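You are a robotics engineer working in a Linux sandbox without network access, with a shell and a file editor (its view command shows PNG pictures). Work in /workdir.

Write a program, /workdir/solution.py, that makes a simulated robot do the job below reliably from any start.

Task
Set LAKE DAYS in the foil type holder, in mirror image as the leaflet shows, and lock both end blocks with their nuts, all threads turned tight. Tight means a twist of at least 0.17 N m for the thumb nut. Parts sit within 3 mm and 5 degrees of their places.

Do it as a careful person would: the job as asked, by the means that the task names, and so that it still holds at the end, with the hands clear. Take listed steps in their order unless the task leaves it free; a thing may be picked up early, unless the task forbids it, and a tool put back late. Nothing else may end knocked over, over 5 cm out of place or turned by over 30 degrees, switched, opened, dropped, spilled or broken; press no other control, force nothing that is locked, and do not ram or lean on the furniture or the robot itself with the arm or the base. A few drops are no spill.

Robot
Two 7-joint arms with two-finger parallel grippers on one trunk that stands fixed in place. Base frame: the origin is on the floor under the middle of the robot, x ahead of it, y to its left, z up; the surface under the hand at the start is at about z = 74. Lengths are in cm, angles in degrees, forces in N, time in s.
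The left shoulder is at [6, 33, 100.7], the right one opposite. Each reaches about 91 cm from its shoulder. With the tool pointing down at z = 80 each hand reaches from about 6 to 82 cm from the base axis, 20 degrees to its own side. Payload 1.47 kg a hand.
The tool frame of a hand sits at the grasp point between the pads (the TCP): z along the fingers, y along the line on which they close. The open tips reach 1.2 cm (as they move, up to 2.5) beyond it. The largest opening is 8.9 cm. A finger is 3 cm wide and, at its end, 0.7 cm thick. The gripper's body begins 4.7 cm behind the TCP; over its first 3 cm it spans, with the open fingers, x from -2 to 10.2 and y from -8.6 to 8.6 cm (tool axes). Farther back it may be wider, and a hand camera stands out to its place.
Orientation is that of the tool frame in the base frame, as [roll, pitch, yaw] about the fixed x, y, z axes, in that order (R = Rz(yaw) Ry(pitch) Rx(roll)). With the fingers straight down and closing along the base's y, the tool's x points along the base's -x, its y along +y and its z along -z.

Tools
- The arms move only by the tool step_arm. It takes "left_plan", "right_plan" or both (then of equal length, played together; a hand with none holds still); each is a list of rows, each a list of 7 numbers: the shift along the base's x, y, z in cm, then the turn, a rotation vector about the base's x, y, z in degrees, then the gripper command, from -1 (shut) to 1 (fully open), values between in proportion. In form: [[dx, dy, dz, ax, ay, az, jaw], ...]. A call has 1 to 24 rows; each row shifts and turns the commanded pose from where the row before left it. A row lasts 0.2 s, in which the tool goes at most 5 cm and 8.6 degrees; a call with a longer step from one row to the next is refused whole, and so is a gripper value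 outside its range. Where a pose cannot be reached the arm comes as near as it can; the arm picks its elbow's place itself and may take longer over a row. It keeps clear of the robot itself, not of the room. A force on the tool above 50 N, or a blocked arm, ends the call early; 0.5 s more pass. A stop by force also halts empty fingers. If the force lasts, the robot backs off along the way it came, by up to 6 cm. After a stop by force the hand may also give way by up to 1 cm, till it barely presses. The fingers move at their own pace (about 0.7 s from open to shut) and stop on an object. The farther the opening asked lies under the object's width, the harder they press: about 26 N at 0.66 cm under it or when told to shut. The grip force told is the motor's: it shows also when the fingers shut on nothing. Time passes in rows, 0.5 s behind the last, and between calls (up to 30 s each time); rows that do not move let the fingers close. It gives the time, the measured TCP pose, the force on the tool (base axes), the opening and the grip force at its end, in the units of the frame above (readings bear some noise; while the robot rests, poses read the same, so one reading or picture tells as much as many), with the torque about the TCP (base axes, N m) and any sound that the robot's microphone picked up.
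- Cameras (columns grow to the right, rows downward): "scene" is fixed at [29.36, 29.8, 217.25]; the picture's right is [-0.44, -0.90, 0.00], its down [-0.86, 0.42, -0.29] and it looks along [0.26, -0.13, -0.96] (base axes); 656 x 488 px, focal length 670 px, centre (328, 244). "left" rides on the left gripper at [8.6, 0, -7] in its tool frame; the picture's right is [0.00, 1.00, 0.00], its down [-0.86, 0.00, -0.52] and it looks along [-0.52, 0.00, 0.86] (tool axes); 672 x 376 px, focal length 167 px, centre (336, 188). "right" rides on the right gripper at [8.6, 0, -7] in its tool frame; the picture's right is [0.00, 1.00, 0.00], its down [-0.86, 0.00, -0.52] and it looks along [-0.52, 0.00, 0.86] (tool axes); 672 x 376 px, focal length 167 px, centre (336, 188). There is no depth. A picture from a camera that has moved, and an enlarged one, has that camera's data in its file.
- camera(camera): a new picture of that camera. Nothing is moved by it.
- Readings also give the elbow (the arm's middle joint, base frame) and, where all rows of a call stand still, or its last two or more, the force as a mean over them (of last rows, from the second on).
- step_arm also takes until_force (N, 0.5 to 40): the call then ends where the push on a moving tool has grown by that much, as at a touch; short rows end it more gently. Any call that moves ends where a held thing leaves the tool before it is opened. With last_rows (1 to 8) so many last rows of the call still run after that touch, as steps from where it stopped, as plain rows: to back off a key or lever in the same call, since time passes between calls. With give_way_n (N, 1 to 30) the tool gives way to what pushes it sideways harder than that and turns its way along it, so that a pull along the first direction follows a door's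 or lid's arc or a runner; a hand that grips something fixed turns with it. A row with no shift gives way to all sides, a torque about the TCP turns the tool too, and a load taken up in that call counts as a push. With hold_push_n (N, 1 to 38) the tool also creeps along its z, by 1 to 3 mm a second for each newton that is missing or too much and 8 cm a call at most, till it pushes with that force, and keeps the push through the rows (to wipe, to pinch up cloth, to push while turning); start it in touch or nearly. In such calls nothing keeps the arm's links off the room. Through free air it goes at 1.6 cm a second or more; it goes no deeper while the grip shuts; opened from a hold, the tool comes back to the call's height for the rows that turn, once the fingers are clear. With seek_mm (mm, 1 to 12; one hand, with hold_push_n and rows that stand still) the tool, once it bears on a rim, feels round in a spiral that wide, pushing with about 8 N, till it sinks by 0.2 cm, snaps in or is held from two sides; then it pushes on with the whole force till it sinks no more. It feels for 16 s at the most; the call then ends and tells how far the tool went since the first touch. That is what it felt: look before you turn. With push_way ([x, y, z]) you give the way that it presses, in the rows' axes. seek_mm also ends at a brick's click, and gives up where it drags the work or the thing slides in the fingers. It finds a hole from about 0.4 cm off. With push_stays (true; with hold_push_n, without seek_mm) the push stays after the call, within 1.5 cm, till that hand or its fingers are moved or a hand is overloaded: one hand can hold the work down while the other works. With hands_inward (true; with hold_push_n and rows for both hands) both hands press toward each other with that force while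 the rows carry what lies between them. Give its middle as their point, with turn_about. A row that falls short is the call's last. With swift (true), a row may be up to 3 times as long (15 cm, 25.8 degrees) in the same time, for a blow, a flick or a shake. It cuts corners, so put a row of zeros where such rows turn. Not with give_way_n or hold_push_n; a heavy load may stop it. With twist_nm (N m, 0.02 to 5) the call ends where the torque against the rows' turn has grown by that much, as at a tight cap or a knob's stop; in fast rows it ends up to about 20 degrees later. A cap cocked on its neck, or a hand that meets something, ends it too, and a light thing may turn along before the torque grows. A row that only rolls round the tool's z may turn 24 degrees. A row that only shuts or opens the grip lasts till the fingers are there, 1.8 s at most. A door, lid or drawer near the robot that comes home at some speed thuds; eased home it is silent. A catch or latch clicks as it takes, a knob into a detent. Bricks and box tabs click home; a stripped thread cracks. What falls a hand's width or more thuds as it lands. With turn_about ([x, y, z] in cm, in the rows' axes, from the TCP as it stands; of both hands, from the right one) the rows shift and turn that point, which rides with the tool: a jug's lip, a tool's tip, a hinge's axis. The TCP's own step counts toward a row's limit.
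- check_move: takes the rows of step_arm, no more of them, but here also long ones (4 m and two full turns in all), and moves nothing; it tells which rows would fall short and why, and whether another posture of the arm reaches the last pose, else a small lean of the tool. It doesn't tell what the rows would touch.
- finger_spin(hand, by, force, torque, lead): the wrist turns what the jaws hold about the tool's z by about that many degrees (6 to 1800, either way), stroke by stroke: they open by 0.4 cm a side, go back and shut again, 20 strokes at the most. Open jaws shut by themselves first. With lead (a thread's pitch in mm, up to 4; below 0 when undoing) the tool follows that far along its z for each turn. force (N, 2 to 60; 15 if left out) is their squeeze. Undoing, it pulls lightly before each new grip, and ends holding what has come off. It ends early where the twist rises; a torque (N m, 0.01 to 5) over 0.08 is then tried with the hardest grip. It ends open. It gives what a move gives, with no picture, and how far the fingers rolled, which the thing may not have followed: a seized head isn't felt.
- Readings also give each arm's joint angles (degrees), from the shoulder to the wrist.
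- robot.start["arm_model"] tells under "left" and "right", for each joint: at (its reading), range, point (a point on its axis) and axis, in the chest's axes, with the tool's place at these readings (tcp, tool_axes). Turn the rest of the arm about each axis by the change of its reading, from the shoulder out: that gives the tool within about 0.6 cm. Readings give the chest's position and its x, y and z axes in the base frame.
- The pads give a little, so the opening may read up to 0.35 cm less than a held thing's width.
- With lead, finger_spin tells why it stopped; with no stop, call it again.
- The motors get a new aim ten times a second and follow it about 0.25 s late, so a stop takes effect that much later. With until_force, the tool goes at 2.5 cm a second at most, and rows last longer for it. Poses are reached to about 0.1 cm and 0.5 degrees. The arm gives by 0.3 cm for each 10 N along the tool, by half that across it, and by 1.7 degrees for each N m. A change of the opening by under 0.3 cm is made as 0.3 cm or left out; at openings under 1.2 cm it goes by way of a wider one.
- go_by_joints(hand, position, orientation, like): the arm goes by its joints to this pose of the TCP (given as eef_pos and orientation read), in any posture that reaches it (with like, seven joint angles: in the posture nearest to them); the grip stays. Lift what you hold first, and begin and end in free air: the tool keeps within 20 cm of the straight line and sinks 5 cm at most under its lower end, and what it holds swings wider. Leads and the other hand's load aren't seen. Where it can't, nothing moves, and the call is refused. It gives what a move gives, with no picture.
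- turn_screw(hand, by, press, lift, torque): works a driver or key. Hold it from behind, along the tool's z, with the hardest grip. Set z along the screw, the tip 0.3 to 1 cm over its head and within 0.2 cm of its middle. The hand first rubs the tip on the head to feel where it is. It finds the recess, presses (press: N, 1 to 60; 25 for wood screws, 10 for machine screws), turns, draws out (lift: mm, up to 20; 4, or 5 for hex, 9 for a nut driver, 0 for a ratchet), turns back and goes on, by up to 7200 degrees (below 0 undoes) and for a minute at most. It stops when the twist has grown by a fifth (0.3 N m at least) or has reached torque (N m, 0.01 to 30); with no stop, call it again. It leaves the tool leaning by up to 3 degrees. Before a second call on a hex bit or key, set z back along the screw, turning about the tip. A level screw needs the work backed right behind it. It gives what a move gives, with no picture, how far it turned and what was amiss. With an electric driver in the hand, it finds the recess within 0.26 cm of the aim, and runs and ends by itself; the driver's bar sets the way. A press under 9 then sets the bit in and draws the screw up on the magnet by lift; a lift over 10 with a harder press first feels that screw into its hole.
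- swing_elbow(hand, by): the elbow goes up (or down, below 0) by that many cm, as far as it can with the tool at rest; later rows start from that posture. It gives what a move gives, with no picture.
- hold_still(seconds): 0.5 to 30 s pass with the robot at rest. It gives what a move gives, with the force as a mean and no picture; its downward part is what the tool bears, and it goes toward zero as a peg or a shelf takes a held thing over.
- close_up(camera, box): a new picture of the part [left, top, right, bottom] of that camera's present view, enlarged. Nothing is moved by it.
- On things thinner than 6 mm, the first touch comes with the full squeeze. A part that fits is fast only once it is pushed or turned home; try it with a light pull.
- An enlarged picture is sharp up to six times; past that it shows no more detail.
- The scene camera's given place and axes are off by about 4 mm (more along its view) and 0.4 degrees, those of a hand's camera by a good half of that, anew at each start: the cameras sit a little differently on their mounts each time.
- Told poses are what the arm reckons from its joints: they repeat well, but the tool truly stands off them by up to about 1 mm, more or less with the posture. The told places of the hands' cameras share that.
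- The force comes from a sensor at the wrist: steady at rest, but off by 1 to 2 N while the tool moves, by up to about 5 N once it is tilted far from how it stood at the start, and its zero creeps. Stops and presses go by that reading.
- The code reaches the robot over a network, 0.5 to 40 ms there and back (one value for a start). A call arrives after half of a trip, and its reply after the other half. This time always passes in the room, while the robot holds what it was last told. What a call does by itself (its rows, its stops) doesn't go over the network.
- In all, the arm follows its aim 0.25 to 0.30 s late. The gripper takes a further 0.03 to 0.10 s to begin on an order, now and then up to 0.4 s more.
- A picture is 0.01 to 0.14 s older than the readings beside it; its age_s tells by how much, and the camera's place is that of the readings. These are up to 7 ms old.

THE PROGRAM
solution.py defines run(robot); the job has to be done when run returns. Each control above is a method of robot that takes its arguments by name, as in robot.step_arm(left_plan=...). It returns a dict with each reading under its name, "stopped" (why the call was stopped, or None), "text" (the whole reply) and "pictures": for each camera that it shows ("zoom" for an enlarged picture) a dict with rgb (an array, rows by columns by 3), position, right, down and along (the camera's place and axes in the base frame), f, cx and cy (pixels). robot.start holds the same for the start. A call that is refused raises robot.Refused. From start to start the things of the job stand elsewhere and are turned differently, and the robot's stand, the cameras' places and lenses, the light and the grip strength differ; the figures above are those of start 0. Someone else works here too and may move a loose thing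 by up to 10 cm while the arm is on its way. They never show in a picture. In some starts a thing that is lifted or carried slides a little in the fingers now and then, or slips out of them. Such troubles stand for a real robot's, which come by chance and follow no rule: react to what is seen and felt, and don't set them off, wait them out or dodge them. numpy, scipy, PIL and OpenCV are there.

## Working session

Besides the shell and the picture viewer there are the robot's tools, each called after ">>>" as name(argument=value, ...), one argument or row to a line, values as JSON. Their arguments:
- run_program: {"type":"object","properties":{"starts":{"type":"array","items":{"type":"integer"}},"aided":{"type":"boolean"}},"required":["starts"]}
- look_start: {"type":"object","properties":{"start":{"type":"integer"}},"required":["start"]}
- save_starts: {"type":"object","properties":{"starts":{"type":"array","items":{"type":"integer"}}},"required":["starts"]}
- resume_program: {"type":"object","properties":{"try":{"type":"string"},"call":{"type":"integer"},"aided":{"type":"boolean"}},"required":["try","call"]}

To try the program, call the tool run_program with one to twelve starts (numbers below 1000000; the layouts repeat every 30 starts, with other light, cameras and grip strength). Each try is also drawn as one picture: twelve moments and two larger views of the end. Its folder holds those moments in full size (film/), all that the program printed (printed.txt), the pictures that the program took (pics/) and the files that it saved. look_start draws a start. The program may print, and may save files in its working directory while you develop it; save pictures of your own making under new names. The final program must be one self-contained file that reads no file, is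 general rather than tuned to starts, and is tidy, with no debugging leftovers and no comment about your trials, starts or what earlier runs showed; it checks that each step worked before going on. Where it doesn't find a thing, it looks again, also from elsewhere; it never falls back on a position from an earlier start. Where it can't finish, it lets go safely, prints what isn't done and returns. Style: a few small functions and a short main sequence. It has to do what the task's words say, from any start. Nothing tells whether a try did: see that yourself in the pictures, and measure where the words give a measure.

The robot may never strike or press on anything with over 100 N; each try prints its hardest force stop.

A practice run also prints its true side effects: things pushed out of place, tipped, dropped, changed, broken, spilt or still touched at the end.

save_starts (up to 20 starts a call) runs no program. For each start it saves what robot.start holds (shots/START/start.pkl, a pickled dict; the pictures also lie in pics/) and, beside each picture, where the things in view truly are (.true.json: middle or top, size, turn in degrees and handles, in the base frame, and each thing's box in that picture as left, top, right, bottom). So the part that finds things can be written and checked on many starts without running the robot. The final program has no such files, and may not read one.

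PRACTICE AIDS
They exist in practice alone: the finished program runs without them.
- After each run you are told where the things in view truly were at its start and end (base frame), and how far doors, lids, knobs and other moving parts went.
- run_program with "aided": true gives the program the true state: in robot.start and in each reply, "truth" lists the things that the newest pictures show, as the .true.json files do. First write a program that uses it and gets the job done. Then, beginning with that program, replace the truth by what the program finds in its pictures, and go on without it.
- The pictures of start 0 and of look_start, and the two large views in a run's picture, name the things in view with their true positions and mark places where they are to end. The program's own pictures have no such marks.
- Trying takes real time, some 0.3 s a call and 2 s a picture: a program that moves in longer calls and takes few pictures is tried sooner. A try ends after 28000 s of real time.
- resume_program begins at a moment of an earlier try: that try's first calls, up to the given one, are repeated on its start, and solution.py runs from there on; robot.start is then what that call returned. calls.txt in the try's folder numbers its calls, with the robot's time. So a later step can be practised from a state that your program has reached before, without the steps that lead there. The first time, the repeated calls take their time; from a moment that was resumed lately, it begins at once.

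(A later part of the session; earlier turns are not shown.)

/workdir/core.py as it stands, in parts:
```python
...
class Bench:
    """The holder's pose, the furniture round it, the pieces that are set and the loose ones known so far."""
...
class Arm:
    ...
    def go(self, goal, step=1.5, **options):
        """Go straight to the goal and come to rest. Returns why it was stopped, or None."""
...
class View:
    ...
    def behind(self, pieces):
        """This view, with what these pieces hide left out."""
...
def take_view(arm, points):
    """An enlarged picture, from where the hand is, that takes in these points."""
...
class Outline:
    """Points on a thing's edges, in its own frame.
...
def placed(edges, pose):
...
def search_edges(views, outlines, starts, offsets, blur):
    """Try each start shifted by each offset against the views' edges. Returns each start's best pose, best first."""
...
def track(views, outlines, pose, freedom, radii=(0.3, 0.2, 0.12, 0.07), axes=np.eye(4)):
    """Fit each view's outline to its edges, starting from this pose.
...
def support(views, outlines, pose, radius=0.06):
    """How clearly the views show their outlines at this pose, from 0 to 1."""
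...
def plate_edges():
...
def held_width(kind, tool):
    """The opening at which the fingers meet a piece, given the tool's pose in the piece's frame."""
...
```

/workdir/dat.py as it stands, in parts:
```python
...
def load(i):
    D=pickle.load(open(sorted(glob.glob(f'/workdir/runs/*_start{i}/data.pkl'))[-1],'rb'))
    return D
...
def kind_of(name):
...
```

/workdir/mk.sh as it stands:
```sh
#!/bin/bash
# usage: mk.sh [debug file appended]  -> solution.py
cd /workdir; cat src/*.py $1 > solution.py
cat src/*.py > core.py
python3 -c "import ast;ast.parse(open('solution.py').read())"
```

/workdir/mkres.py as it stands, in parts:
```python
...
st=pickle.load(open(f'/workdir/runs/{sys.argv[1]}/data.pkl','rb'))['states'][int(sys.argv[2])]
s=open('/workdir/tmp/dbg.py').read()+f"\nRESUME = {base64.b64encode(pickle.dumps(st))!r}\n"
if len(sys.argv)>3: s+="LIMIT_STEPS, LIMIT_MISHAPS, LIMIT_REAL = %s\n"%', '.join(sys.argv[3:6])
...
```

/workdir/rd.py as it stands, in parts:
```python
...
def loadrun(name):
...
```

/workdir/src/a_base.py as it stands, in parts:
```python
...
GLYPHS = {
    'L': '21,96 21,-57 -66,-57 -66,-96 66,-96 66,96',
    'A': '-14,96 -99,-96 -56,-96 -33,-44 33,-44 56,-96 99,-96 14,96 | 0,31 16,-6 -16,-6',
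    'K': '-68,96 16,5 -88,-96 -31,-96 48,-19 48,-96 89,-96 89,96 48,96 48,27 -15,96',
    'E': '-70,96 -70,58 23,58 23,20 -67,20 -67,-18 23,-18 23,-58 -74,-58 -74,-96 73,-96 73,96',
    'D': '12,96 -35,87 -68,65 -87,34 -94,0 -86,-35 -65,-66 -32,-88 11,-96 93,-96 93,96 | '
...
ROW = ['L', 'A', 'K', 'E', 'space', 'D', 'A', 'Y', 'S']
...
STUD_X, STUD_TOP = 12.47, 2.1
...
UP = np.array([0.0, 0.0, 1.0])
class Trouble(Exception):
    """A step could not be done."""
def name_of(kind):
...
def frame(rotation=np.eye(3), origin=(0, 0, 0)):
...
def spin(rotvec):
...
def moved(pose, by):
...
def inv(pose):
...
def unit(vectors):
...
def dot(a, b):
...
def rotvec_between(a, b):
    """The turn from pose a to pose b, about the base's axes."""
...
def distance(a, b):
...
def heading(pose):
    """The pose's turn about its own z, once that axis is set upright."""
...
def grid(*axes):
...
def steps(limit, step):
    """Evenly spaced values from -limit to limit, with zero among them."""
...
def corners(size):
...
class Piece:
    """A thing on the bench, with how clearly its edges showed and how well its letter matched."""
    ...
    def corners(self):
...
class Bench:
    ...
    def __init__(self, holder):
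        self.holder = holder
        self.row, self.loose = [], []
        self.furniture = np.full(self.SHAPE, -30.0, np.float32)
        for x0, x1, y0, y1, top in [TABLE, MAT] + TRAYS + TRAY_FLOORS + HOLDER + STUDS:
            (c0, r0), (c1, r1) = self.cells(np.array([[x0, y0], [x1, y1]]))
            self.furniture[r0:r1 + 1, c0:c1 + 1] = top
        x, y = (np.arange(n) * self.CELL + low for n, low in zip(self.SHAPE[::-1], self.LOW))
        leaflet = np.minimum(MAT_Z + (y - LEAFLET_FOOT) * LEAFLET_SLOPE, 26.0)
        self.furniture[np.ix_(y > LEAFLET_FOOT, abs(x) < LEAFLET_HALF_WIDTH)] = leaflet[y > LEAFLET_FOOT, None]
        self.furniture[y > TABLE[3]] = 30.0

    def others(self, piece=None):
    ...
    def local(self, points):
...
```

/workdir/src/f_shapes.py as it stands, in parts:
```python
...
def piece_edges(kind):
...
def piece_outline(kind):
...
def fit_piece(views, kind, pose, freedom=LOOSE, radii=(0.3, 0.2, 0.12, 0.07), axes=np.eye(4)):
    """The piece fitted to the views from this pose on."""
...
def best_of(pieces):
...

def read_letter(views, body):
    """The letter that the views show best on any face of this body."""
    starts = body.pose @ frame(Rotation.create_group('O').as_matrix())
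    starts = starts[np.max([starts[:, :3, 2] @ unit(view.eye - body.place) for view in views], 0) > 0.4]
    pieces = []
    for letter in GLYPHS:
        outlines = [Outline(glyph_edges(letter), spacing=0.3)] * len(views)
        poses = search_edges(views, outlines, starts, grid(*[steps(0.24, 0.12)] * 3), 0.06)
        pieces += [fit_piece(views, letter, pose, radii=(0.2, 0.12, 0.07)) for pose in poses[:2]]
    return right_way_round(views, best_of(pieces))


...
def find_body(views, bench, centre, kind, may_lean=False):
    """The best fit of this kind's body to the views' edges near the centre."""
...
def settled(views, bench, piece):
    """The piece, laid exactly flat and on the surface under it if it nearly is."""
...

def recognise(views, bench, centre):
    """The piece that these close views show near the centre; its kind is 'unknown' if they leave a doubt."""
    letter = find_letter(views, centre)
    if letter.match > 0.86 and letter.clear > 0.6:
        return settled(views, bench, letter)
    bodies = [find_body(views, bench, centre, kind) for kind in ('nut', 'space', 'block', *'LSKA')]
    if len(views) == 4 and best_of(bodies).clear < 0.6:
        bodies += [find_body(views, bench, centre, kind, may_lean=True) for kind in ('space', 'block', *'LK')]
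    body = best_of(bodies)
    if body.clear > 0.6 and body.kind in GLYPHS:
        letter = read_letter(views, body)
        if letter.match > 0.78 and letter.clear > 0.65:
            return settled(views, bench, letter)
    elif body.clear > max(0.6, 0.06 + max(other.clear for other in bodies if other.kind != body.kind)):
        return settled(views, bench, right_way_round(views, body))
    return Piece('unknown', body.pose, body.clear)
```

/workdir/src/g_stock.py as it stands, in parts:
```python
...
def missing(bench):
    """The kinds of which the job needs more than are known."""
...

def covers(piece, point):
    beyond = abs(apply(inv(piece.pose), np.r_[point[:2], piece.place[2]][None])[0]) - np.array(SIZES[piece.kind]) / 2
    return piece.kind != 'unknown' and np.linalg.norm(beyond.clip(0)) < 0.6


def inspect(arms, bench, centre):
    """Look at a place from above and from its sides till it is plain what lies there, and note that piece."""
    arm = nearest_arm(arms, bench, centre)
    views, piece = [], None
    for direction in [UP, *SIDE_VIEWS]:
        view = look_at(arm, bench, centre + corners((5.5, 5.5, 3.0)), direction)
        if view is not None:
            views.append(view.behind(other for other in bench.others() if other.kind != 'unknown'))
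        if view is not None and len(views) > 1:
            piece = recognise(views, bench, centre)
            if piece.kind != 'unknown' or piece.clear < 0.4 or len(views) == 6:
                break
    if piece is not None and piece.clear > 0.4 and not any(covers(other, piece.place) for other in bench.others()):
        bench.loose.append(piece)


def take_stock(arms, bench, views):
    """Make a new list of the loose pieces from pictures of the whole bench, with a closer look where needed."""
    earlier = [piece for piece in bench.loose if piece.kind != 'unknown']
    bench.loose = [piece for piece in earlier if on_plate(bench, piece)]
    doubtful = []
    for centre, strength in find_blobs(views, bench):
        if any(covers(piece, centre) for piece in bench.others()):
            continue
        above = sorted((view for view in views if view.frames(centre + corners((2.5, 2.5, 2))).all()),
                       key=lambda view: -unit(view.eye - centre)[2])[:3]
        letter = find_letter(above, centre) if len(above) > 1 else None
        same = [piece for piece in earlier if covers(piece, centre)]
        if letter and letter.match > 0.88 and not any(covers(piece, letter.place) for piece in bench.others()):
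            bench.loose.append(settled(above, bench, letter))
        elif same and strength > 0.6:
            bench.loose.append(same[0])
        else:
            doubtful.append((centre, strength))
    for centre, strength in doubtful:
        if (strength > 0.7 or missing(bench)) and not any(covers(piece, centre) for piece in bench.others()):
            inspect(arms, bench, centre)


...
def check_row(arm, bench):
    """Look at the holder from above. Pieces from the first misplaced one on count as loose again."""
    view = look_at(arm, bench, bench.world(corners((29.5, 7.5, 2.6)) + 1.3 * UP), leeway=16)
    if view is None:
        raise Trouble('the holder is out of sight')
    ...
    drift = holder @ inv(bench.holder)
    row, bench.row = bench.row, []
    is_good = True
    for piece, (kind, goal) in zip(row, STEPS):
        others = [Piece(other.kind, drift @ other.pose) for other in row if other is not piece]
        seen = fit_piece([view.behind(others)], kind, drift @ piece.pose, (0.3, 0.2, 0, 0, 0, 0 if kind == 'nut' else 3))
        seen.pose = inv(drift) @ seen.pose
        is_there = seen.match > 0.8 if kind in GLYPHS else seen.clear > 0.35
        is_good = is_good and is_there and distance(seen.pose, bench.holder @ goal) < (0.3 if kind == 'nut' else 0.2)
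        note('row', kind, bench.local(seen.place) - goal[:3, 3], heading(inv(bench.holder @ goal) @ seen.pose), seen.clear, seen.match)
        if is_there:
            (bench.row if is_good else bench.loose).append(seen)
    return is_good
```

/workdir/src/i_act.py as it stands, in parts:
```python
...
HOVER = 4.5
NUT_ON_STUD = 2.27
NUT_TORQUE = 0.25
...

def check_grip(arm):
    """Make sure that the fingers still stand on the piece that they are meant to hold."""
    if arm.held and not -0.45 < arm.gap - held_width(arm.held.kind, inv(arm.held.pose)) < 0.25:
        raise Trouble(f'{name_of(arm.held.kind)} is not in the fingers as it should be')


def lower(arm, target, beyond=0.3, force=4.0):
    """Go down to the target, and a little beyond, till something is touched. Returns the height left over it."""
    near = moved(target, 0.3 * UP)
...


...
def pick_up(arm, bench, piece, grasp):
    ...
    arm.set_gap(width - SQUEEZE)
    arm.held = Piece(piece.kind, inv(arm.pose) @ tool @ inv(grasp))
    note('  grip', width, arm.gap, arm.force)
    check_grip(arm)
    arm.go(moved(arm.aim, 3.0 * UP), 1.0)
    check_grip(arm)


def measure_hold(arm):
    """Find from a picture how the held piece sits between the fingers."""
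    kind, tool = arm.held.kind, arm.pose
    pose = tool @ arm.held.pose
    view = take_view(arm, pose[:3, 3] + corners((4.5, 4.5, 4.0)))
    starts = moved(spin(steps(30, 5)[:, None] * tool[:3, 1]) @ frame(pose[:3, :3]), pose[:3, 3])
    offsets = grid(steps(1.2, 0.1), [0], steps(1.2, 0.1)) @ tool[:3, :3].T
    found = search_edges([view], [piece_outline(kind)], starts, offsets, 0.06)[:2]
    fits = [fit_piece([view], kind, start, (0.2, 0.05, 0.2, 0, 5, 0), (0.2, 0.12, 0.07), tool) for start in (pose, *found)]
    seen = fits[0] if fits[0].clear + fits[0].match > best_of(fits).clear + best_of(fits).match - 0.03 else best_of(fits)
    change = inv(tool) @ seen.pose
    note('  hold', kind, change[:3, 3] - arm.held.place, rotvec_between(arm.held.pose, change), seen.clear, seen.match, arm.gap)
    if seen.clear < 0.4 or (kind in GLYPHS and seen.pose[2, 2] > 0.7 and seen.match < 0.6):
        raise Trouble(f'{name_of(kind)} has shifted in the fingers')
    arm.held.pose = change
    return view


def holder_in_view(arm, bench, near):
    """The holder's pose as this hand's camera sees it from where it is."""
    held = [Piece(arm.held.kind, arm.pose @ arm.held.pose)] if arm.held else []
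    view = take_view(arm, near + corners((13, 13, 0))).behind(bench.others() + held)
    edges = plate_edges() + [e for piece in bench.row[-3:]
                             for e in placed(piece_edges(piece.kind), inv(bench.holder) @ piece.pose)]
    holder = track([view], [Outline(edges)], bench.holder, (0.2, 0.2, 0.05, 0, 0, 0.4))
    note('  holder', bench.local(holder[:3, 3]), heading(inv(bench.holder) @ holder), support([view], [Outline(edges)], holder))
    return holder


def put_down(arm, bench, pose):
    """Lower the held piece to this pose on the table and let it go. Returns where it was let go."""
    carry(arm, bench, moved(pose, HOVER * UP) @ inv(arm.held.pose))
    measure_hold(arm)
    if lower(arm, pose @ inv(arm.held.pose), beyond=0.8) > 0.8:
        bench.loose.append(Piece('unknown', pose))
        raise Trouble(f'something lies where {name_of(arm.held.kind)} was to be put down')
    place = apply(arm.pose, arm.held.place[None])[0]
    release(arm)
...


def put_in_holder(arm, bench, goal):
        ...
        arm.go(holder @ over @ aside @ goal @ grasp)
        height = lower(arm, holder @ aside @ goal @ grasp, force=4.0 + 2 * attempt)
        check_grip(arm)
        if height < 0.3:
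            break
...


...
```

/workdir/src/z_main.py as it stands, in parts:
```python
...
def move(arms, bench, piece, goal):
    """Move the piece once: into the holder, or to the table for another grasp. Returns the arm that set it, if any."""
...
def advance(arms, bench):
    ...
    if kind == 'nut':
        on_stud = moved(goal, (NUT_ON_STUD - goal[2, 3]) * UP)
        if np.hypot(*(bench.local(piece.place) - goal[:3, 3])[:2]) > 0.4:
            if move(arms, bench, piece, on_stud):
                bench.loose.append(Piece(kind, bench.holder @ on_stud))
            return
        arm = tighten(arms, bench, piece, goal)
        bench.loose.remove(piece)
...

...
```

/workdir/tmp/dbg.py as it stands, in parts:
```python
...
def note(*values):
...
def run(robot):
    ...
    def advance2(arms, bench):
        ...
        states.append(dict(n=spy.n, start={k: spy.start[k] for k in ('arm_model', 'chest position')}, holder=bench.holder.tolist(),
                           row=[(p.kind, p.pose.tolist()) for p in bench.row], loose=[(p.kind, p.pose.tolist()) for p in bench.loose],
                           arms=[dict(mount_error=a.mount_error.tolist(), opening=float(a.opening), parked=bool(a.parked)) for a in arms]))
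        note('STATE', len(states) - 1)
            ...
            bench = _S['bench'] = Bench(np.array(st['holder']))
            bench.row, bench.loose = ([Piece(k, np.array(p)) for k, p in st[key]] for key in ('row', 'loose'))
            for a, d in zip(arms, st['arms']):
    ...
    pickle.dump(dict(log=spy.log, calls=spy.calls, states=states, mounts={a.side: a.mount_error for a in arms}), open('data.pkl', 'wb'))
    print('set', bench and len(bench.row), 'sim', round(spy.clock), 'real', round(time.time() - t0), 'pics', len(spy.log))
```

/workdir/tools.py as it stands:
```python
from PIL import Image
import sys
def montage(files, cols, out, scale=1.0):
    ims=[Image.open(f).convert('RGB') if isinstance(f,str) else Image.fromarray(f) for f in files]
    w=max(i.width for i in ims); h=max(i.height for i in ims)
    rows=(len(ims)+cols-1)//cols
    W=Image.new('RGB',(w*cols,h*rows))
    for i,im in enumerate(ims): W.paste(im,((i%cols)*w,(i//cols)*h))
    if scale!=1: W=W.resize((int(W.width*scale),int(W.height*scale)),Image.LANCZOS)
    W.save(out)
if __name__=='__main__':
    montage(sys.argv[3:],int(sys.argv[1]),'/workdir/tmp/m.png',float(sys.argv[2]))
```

View /workdir/tmp/m.png

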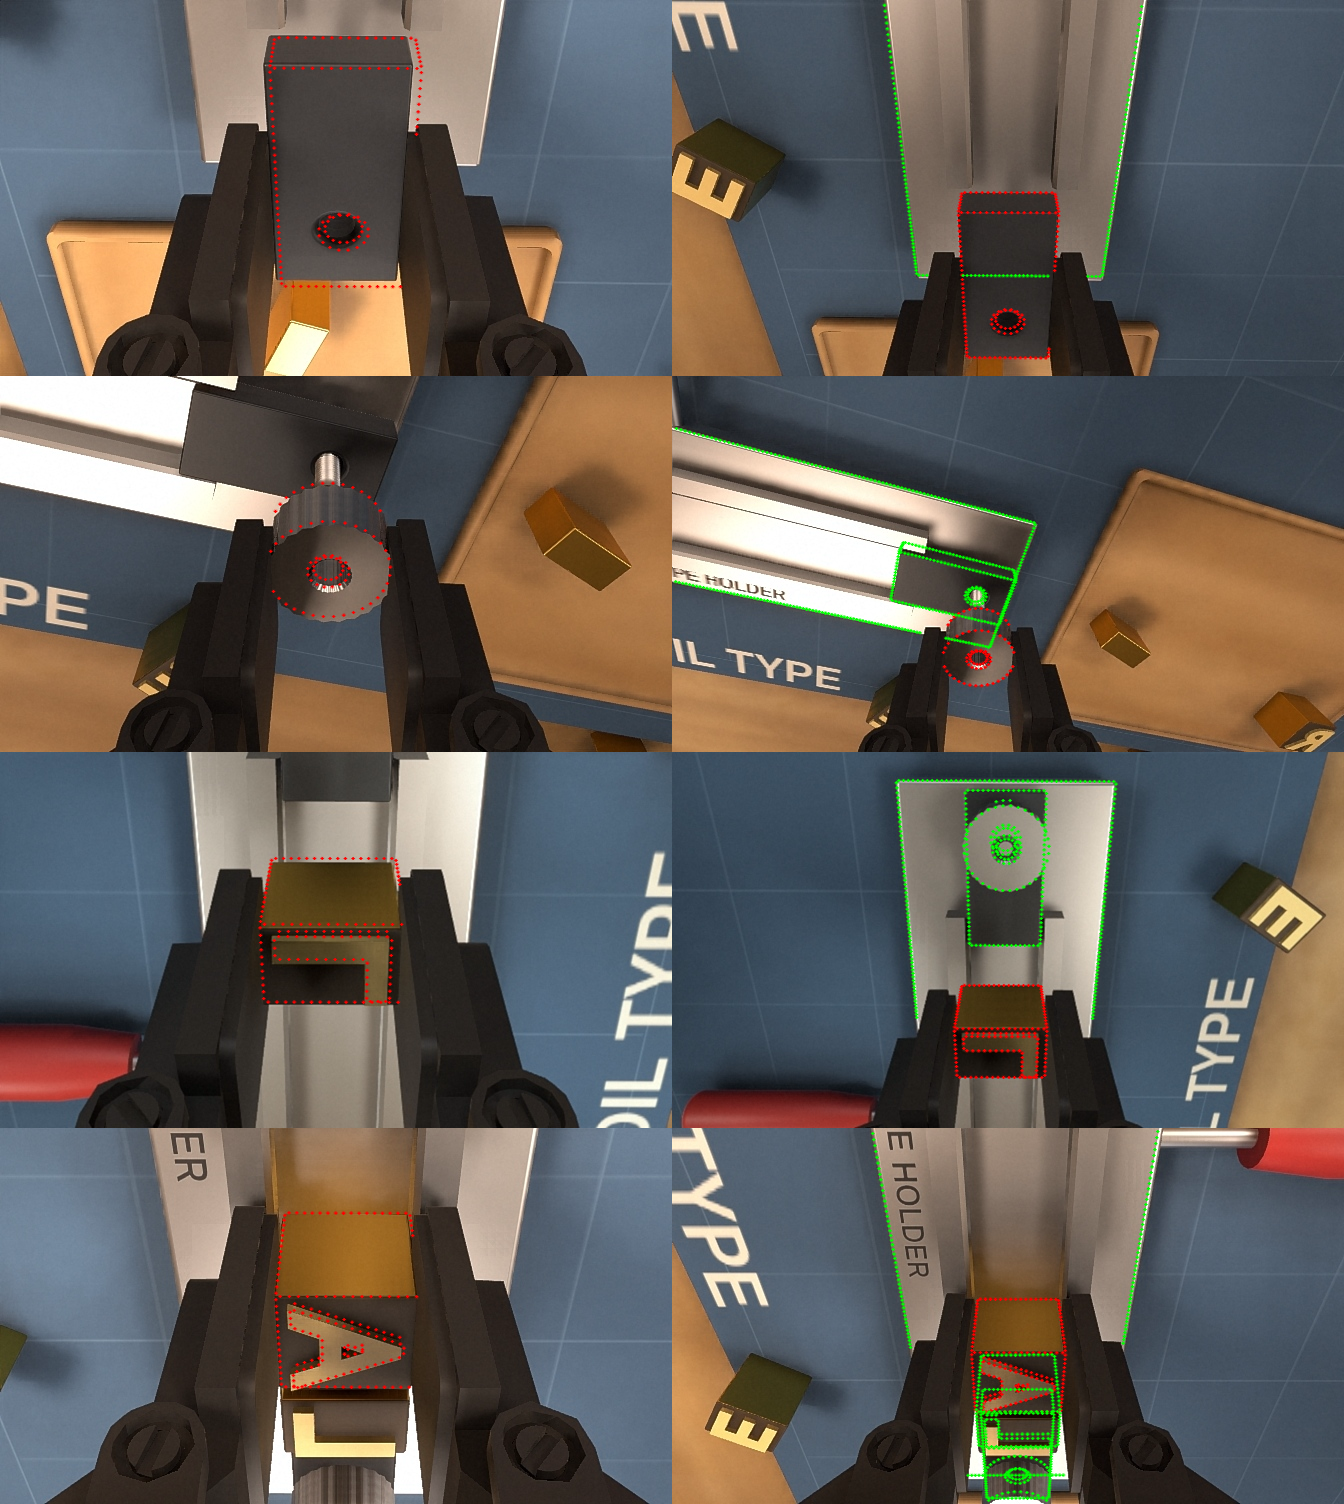

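```bash
cd /workdir && cat runs/013_start11/log.txt | cut -c1-170 | head -70
```

```text
[160s c80 p41] HOLDER [65.   -1.54 76.81] -90.0
[160s c80 p41] STOCK K:0.68 Y:0.73 R:0.71 E:0.64 F:0.72 S:0.75 N:0.75 A:0.75 block:0.72 block:0.74 D:0.72 A:0.76 nut:0.83 L:0.79 space:0.75 nut:0.73 {}
[160s c80 p41] STATE 0
[160s c80 p41] MOVE block right False [31.91 12.5  -0.19] 7.5 7.5 160.5
[172s c82 p42]   again block [0.02 0.02 0.  ] 0.14 0.76 0.0
[174s c83 p42]   grasp [ 0.06 -0.03 -0.02] [0.1 0.  0.1] False
[176s c84 p42]   grip 5.0 5.01 [ 0.1  0.  -0.1]
[182s c87 p43]   hold block [-0.15  0.1   0.25] [ 0.   -0.71 -0.  ] 0.78 0.0 5.01
[186s c88 p43]   lower [ 0.11  0.06 -0.14] [ 0.  -0.3  0.2] 5.01 True
[199s c95 p45] STATE 1
[199s c95 p45] MOVE block right True [-13.67 -22.82  -2.3 ] 0.0 0.0 192.6
[212s c98 p46]   again block [ 0.1  -0.13  0.  ] 0.06 0.79 0.0
[215s c99 p46]   grasp [ 0.04 -0.02 -0.12] [ 0.1  0.2 -0.2] False
[216s c100 p46]   grip 2.4 2.4 [-0.1  0.  -0.2]
[221s c103 p47]   hold block [-0.1   0.07  0.07] [ 0.   -0.17  0.  ] 0.74 0.0 2.4
[221s c104 p48]   holder [0.07 0.01 0.  ] 0.11 0.67
[224s c106 p48]   lower [ 0.09 -0.    1.94] [-0.3 -0.1  0.2] 2.4 True
[225s c108 p49]   hold block [ 0.02 -0.01  0.03] [ 0.   -0.34  0.  ] 0.74 0.0 2.4
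[225s c109 p50]   holder [0.05 0.   0.01] 0.12 0.68
[229s c111 p50]   lower [-0.01 -0.04 -0.08] [-0.1  0.1  1.9] 2.4 False
[235s c115 p51] row block [-0.07 -0.03 -0.  ] 0.37 0.66 0.0
[235s c115 p51] STATE 2
[235s c115 p51] MOVE nut right True [  4.21 -10.47  -0.95] 0.0 0.0 235.1
[238s c117 p52]   again nut [-0.07 -0.    0.  ] 0.02 0.72 0.0
[241s c118 p52]   grasp [-0.07  0.03 -0.09] [-0.3 -0.1 -0.1] False
[242s c119 p52]   grip 2.4 2.28 [ 0.2 -0.1  0.1]
[246s c122 p53]   hold nut [ 0.02  0.02 -0.06] [ 0.   -0.64  0.  ] 0.69 0.0 2.28
[246s c123 p54]   holder [ 0.06 -0.03  0.05] 0.12 0.63
[250s c125 p54]   lower [-0.02  0.08  0.01] [ 0.8  2.5 -0.2] 2.28 True
[252s c127 p54] STATE 3
[258s c131 p56]   nut [12.45  0.    2.34] 0.69
[262s c132 p56]   lower [ 0.02  0.01 -0.03] [ 0.1 -0.2  0.2] 3.12 False
[324s c133 p56]   spin None [-0.05  0.09 -0.18] [-0.2  0.2  0.2] 3.51
[393s c134 p56]   spin None [-0.01  0.09 -0.54] [-0.3  0.4 -0.2] 3.51
[413s c135 p56]    STOP finger_spin the twist at the wrist rose to the torque asked for
[413s c135 p56]   spin the twist at the wrist rose to the torque asked for [ 0.01  0.1  -0.54] [-0.3  0.2  0. ] 3.51
[420s c140 p58]   nut [12.47 -0.01  1.76] 0.67
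[423s c142 p59] row block [-0.06 -0.   -0.  ] 1.13 0.75 0.0
[423s c142 p59] row nut [-0.05 -0.01  0.  ] 0.0 0.7 0.0
[423s c142 p59] STATE 4
[423s c142 p59] MOVE L right False [-29.65 -13.31  -1.6 ] 52.5 37.5 423.3
[431s c144 p60]   again L [ 0.16 -0.01  0.  ] 0.0 0.86 0.0
[434s c145 p60]   grasp [-0.06  0.03  0.02] [ 0.2  0.3 -0.4] False
[436s c146 p60]   grip 1.6 1.59 [-0.4  0.4  1.9]
[441s c149 p61]   hold L [-0.11  0.03 -0.04] [ 0.    0.98 -0.  ] 0.84 0.0 1.59
[441s c149 p61] TROUBLE the type L has shifted in the fingers
[450s c152 p61]   lower [0.01 0.03 1.64] [-0.2 -0.1  0.6] 1.59 True
[455s c156 p62] row block [-0.08 -0.02 -0.  ] 0.86 0.75 0.0
[455s c156 p62] row nut [-0.06 -0.01  0.  ] 0.0 0.69 0.0
```

View /workdir/runs/013_start5/film.png

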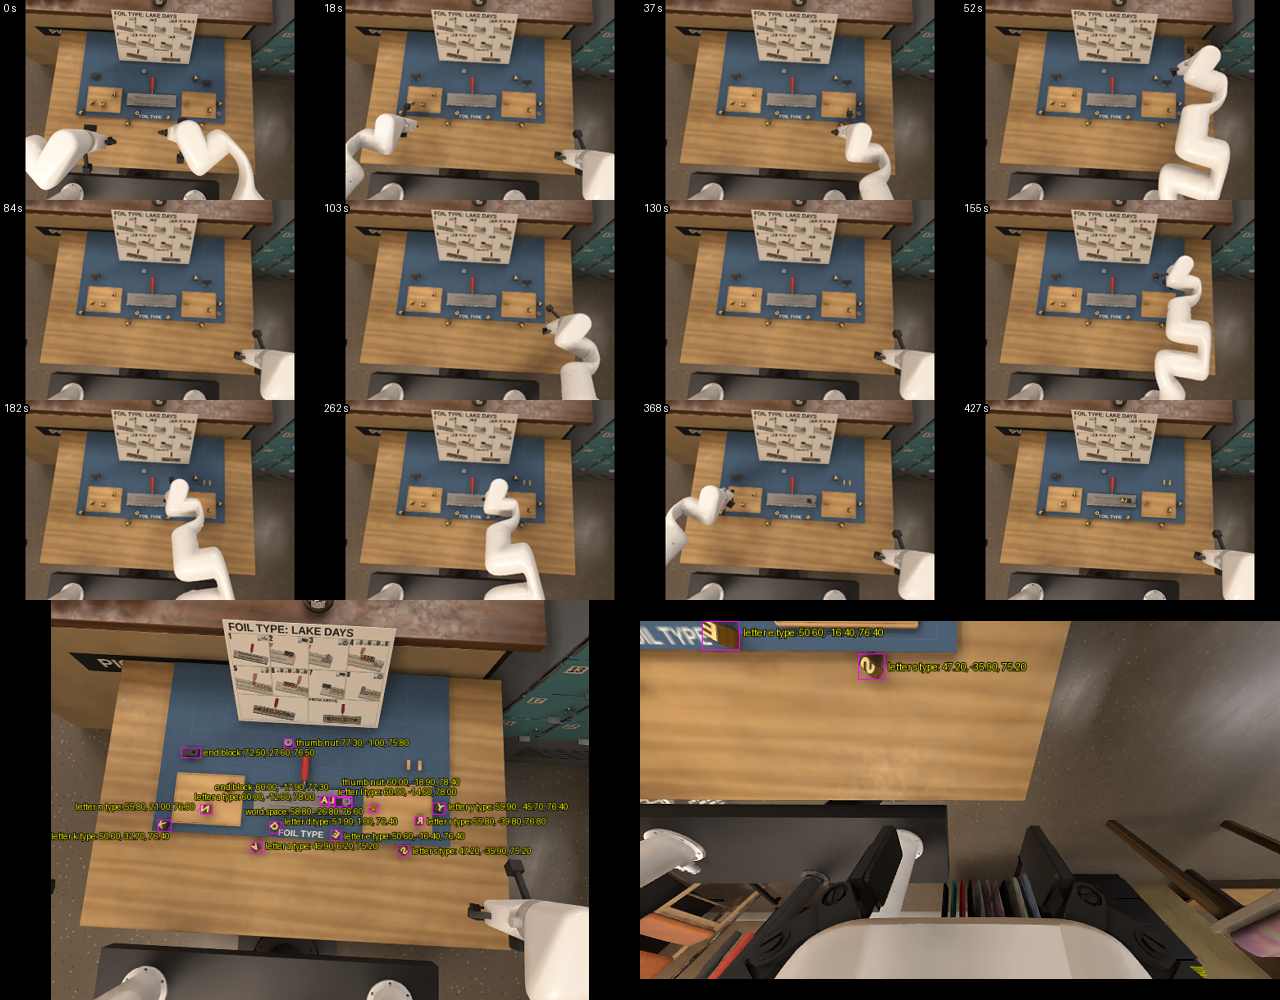

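```bash
cd /workdir && python3 - <<'EOF'
import re
def sub(path, old, new):
    s=open(path).read(); assert s.count(old)==1,(path,old[:60],s.count(old)); open(path,'w').write(s.replace(old,new))

sub('src/a_base.py',"        self.row, self.loose = [], []\n","        self.row, self.loose, self.block_rests = [], [], []\n")

# face-down fallback
sub('src/f_shapes.py','''def read_letter(views, body):
    """The letter that the views show best on any face of this body."""
    starts = body.pose @ frame(Rotation.create_group('O').as_matrix())
    starts = starts[np.max([starts[:, :3, 2] @ unit(view.eye - body.place) for view in views], 0) > 0.4]
''','''def type_poses(views, body):
    """The poses that a type with this body may have: those that turn its letter to a view, and those that don't."""
    poses = body.pose @ frame(Rotation.create_group('O').as_matrix())
    in_sight = np.max([poses[:, :3, 2] @ unit(view.eye - body.place) for view in views], 0) > 0.4
    return poses[in_sight], poses[~in_sight]


def read_letter(views, body):
    """The letter that the views show best on any face of this body."""
    starts, _ = type_poses(views, body)
''')
sub('src/f_shapes.py','''def recognise(views, bench, centre):
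    """The piece that these close views show near the centre; its kind is 'unknown' if they leave a doubt."""
''','''def guess_letter(views, bench, body, wanted):
    """The wanted type that fits this body with its letter out of sight, if any; else the body."""
    pieces = [fit_piece(views, letter, pose) for letter in wanted if letter in GLYPHS for pose in type_poses(views, body)[1]]
    return settled(views, bench, best_of(pieces)) if pieces and best_of(pieces).clear > 0.6 else body


def recognise(views, bench, centre, wanted):
    """The piece that these close views show near the centre; its kind is 'unknown' if they leave a doubt."""
''')
sub('src/f_shapes.py',"for kind in ('nut', 'space', 'block', *'LSKA')]\n","for kind in (*plain, *'LSKA')]\n")
sub('src/f_shapes.py',"    bodies = [find_body(","    plain = [kind for kind in wanted if kind not in GLYPHS]\n    bodies = [find_body(")
sub('src/f_shapes.py',"may_lean=True) for kind in ('space', 'block', *'LK')]","may_lean=True) for kind in (*plain, *'LK') if kind != 'nut']")

sub('src/g_stock.py','''            piece = recognise(views, bench, centre)
            if piece.kind != 'unknown' or piece.clear < 0.4 or len(views) == 6:
                break
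    if piece is not None and piece.clear > 0.4 and not any(covers(other, piece.place) for other in bench.others()):
        bench.loose.append(piece)
''','''            piece = recognise(views, bench, centre, missing(bench))
            if piece.kind != 'unknown' or piece.clear < 0.4 or len(views) == 6:
                break
    note('  inspect', bench.local(centre), len(views), piece and (piece.kind, round(piece.clear, 2), round(piece.match, 2), np.round(piece.pose[2, :3], 2)))
    if piece is not None and piece.clear > 0.4 and not any(covers(other, piece.place) for other in bench.others()):
        bench.loose.append(guess_letter(views, bench, piece, missing(bench)) if piece.kind == 'unknown' else piece)
''')
sub('src/g_stock.py','''            doubtful.append((centre, strength))
    for centre, strength in doubtful:
''','''            doubtful.append((centre, 0.0 if any(covers(rest, centre) for rest in bench.block_rests) else strength))
    for centre, strength in sorted(doubtful, key=lambda blob: -blob[1]):
''')
sub('src/g_stock.py','''            take_stock(arms, bench, views)
            return bench
''','''            take_stock(arms, bench, views)
            bench.block_rests = [copy(piece) for piece in bench.loose if piece.kind == 'block']
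            return bench
''')
sub('src/g_stock.py','''        is_there = seen.match > 0.8 if kind in GLYPHS else seen.clear > 0.35
        is_good = is_good and is_there and distance(seen.pose, bench.holder @ goal) < (0.3 if kind == 'nut' else 0.2)
        note('row', kind, bench.local(seen.place) - goal[:3, 3], heading(inv(bench.holder @ goal) @ seen.pose), seen.clear, seen.match)
        if is_there:
            (bench.row if is_good else bench.loose).append(seen)
    return is_good
''','''        is_there = seen.match > 0.8 if kind in GLYPHS else seen.clear > 0.35
        is_locked = kind not in ROW and any(on_stud(bench, other, goal) for other in row + bench.loose)
        is_good = is_good and (is_locked or is_there and distance(seen.pose, bench.holder @ goal) < 0.2)
        report.append(f'{kind}:{(bench.local(seen.place) - goal[:3, 3])[0]:+.2f}({seen.match or seen.clear:.2f})')
        if is_good:
            bench.row.append(seen)
        elif is_there and not is_locked:
            bench.loose.append(seen)
    note('row', *report)
    return is_good
''')
sub('src/g_stock.py',"    is_good = True\n","    is_good = True\n    report = []\n")
sub('src/g_stock.py','''def covers(piece, point):''','''def on_stud(bench, piece, goal):
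    """Whether the piece is a nut on the stud at the goal's end of the holder."""
    x, y, _ = bench.local(piece.place)
    return piece.kind == 'nut' and np.hypot(x - np.sign(goal[0, 3]) * STUD_X, y) < 0.4


def covers(piece, point):''')
sub('src/z_main.py','''        on_stud = moved(goal, (NUT_ON_STUD - goal[2, 3]) * UP)
        if np.hypot(*(bench.local(piece.place) - goal[:3, 3])[:2]) > 0.4:
            if move(arms, bench, piece, on_stud):
                bench.loose.append(Piece(kind, bench.holder @ on_stud))
            return
''','''        if not on_stud(bench, piece, goal):
            on_thread = moved(goal, (NUT_ON_THREAD - goal[2, 3]) * UP)
            if move(arms, bench, piece, on_thread):
                bench.loose.append(Piece(kind, bench.holder @ on_thread))
            return
''')
A='src/i_act.py'
sub(A,'NUT_ON_STUD = 2.27','NUT_ON_THREAD = 2.27')
sub(A,'def lower(arm, target, beyond=0.3, force=4.0):','def lower(arm, target, beyond=0.6, force=4.0):')
sub(A,'''    arm.held = Piece(piece.kind, inv(arm.pose) @ tool @ inv(grasp))
    note('  grip', width, arm.gap, arm.force)
    check_grip(arm)
    arm.go(''','''    note('  grip', width, arm.gap, arm.force)
    if not fits_gap(arm, width):
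        raise Trouble(f'the fingers did not shut squarely on {name_of(piece.kind)}')
    arm.held = Piece(piece.kind, frame(grasp[:3, :3].T, (inv(arm.pose) @ tool @ inv(grasp))[:3, 3] * (1, 0, 1)))
    arm.go(''')
sub(A,'''def check_grip(arm):
    """Make sure that the fingers still stand on the piece that they are meant to hold."""
    if arm.held and not -0.45 < arm.gap - held_width(arm.held.kind, inv(arm.held.pose)) < 0.25:
''','''def fits_gap(arm, width):
    return -0.45 < arm.gap - width < 0.25


def check_grip(arm):
    """Make sure that the fingers still stand on the piece that they are meant to hold."""
    if arm.held and not fits_gap(arm, held_width(arm.held.kind, inv(arm.held.pose))):
''')
s=open(A).read()
a=s.index('def measure_hold'); b=s.index('def put_down')
s=s[:a]+'''def measure_hold(arm):
    """Find from a picture how the held piece sits between the fingers.

    One picture tells distance poorly, so that is kept as it was unless the piece has plainly slid.
    """
    kind, tool = arm.held.kind, arm.pose
    pose = tool @ arm.held.pose
    view = take_view(arm, pose[:3, 3] + corners((4.5, 4.5, 4.0)))
    starts = moved(spin(steps(30, 5)[:, None] * tool[:3, 1]) @ frame(pose[:3, :3]), pose[:3, 3])
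    offsets = grid(steps(1.2, 0.1), [0], steps(1.2, 0.1)) @ tool[:3, :3].T
    found = search_edges([view], [piece_outline(kind)], starts, offsets, 0.06)[:2]
    fits = [fit_piece([view], kind, start, (0.2, 0.05, 0.2, 0, 5, 0), (0.2, 0.12, 0.07), tool) for start in (pose, *found)]
    seen = fits[0] if fits[0].clear + fits[0].match > best_of(fits).clear + best_of(fits).match - 0.03 else best_of(fits)
    if seen.clear < 0.4:
        raise Trouble(f'{name_of(kind)} has shifted in the fingers')
    sight = unit(seen.place - view.eye)
    farther = dot(seen.place - pose[:3, 3], sight)
    aside = np.linalg.norm(seen.place - pose[:3, 3] - farther * sight)
    note('  hold', kind, (inv(tool) @ seen.pose)[:3, 3] - arm.held.place, rotvec_between(arm.held.pose, inv(tool) @ seen.pose)[1], 'far', farther, 'aside', aside, seen.clear, seen.match, arm.gap)
    has_slid = aside > 0.2 or abs(farther) > 0.45
    arm.held.pose = inv(tool) @ (seen.pose if has_slid else moved(seen.pose, -farther * sight))
    return view


def holder_in_view(arm, bench, near):
    """The holder's pose as this hand's camera sees it, from the plate's sides and the piece that was set last."""
    held = Piece(arm.held.kind, arm.pose @ arm.held.pose)
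    view = take_view(arm, near + corners((13, 13, 0))).behind(bench.others() + [held])
    edges = plate_edges()[::2] if held.kind in ROW else plate_edges()
    for piece in [piece for piece in bench.row if piece.kind != 'nut'][-1:]:
        edges += placed(piece_edges(piece.kind), inv(bench.holder) @ piece.pose)
    holder = track([view], [Outline(edges)], bench.holder, (0.2, 0.2, 0, 0, 0, 0.3))
    note('  holder', bench.local(holder[:3, 3])[:2], heading(inv(bench.holder) @ holder), support([view], [Outline(edges)], holder))
    return holder


'''+s[b:]
open(A,'w').write(s)
sub(A,'''        height = lower(arm, holder @ aside @ goal @ grasp, force=4.0 + 2 * attempt)
        check_grip(arm)
''','''        target = holder @ aside @ goal @ grasp
        height = lower(arm, target, force=4.0 + 2 * attempt)
        if height > 0.22 and kind not in ROW:
            arm.go(arm.aim, hold_push_n=8, seek_mm=4, push_way=[0, 0, -1])
            height = arm.pose[2, 3] - target[2, 3]
            note('  seek', arm.pose[:3, 3] - target[:3, 3], arm.force, arm.reading['stopped'])
        check_grip(arm)
''')
EOF
sed -i 's/^LIMIT_STEPS, LIMIT_MISHAPS, LIMIT_REAL = .*/LIMIT_STEPS, LIMIT_MISHAPS, LIMIT_REAL = 13, 4, 4500/' tmp/dbg.py
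python3 - <<'EOF'
p='/workdir/tmp/dbg.py'; s=open(p).read()
s=s.replace("loose=[(p.kind, p.pose.tolist()) for p in bench.loose],\n                           arms","loose=[(p.kind, p.pose.tolist()) for p in bench.loose], rests=[(p.kind, p.pose.tolist()) for p in bench.block_rests],\n                           arms")
s=s.replace("bench.row, bench.loose = ([Piece(k, np.array(p)) for k, p in st[key]] for key in ('row', 'loose'))","bench.row, bench.loose, bench.block_rests = ([Piece(k, np.array(p)) for k, p in st.get(key, [])] for key in ('row', 'loose', 'rests'))")
s=s.replace("    print('set', bench","    print('; '.join(mishaps))\n    print('set', bench")
open(p,'w').write(s)
EOF
cat tmp/t_id2.py; ./mk.sh tmp/dbg.py
```

```text
from dat import *
import sys
rng=np.random.default_rng(0)
def err(p,t):
    tilt=np.degrees(np.arccos(np.clip(p.pose[2,2],-1,1))); tt=t['tilt']
    if len(p.kind)>1: tilt=min(tilt,180-tilt); tt=min(tt,180-tt)
    yaw=np.degrees(np.arctan2(p.pose[1,0],p.pose[0,0]))
    return f"{(p.place-t['centre']).round(2)} dt{tilt-tt:.0f}"+(f" dy{(yaw-t['yaw']+180)%360-180:.0f}" if p.kind in('block','S') else '')
for i in SETS[int(sys.argv[1])::2]:
    D=load(i); b=Bench(D['holders']['right'])
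    for t in D['truth']:
        k=kind_of(t['name'])
        if not k or (len(k)==1 and not t['tilt'] and k!='S'): continue
        V=[view(D,p) for p in D['log'] if p['tag']==(t['name'],tuple(t['centre']))]
        if len(V)<2: continue
        if len(V)==5: V=[V[0],V[3],V[2],V[4],V[1]]
        c=np.array(t['centre'])+np.r_[rng.uniform(-.5,.5,2)*(2 if k=='block' else 1),0]; c[2]=b.height(c)+1.1
        t0=time.time()
        for n in range(2,len(V)+1):
            p=recognise(V[:n],b,c)
            if p: break
        print(i,k,t['tilt'],n,f'{p.kind} {p.clear:.2f} {p.match:.2f} {err(p,t)}' if p else 'NONE','WRONG' if p and p.kind!=k else '','%.0fs'%(time.time()-t0),flush=True)
```

```bash
cd /workdir && sed -i 's/^LIMIT_STEPS, LIMIT_MISHAPS, LIMIT_REAL = .*/LIMIT_STEPS, LIMIT_MISHAPS, LIMIT_REAL = 13, 3, 3600/' tmp/dbg.py && ./mk.sh tmp/dbg.py
cat > tmp/t_y.py <<'EOF'
from rd import *
import core
core.note=lambda *a: print(*a)
D=loadrun('013_start11')
# smoke test of guess_letter on a lying letter with the glyph-side views left out
DD=load(11); b=Bench(DD['holders']['right'])
for t in DD['truth']:
    k=kind_of(t['name'])
    if k and len(k)==1 and t['tilt']>80:
        V=[view(DD,p) for p in DD['log'] if p['tag']==(t['name'],tuple(t['centre']))]
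        c=np.array(t['centre']); p=recognise(V,b,c,Counter(['nut']))
        W=[v for v in V if unit(v.eye-c)@p.pose[:3,2]<0.3]
        t0=time.time(); q=recognise(W,b,c,Counter([k])); g=guess_letter(W,b,q,Counter([k]))
        print(k,p.kind,len(V),len(W),q.kind,round(q.clear,2),g.kind,round(g.clear,2),g.place-c,g.pose[:3,0]@p.pose[:3,0],time.time()-t0)
EOF
sed -i "s#sorted(glob.glob(f'/workdir/runs/\*_start{i}/data.pkl'))\[-1\]#sorted(glob.glob(f'/workdir/runs/01[01]_start{i}/data.pkl'))[-1]#" dat.py; cp dat.py rd.py tools.py tmp/ 2>/dev/null; rm tmp/dat.py tmp/rd.py tmp/tools.py; ls -la tmp/*.py | head -30; python3 tmp/t_y.py
```

```text
-rw-r--r-- 1 agent agent 4259 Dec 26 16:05 tmp/dbg.py
-rw-r--r-- 1 agent agent 3182 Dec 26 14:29 tmp/main_data.py
-rw-r--r-- 1 agent agent  859 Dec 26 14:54 tmp/t_blob.py
-rw-r--r-- 1 agent agent  926 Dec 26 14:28 tmp/t_fing.py
-rw-r--r-- 1 agent agent  568 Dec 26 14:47 tmp/t_g1.py
-rw-r--r-- 1 agent agent 2591 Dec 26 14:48 tmp/t_g2.py
-rw-r--r-- 1 agent agent 1566 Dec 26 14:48 tmp/t_g3.py
-rw-r--r-- 1 agent agent  524 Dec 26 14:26 tmp/t_holder.py
-rw-r--r-- 1 agent agent 1280 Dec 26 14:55 tmp/t_id1.py
-rw-r--r-- 1 agent agent 1173 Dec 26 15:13 tmp/t_id2.py
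-rw-r--r-- 1 agent agent  967 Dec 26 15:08 tmp/t_id3.py
-rw-r--r-- 1 agent agent  698 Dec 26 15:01 tmp/t_ly.py
-rw-r--r-- 1 agent agent  587 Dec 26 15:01 tmp/t_ly2.py
-rw-r--r-- 1 agent agent  623 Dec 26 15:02 tmp/t_ly3.py
-rw-r--r-- 1 agent agent  572 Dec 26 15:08 tmp/t_ly4.py
-rw-r--r-- 1 agent agent  538 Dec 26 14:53 tmp/t_nutv.py
-rw-r--r-- 1 agent agent 1430 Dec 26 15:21 tmp/t_plan.py
-rw-r--r-- 1 agent agent  787 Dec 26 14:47 tmp/t_post.py
-rw-r--r-- 1 agent agent  496 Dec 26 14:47 tmp/t_post2.py
-rw-r--r-- 1 agent agent  401 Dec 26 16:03 tmp/t_x.py
-rw-r--r-- 1 agent agent  743 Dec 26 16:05 tmp/t_y.py
L L 5 4 unknown 0.8 L 0.8 [-0.03 -0.   -0.03] 0.9999890971661104 5.437797784805298
A A 5 4 unknown 0.78 A 0.76 [-0.02 -0.03 -0.  ] 1.0000000000000007 5.606661558151245
D D 5 4 unknown 0.82 D 0.8 [ 0.04 -0.07 -0.05] -0.9999999999999998 5.700841665267944
```

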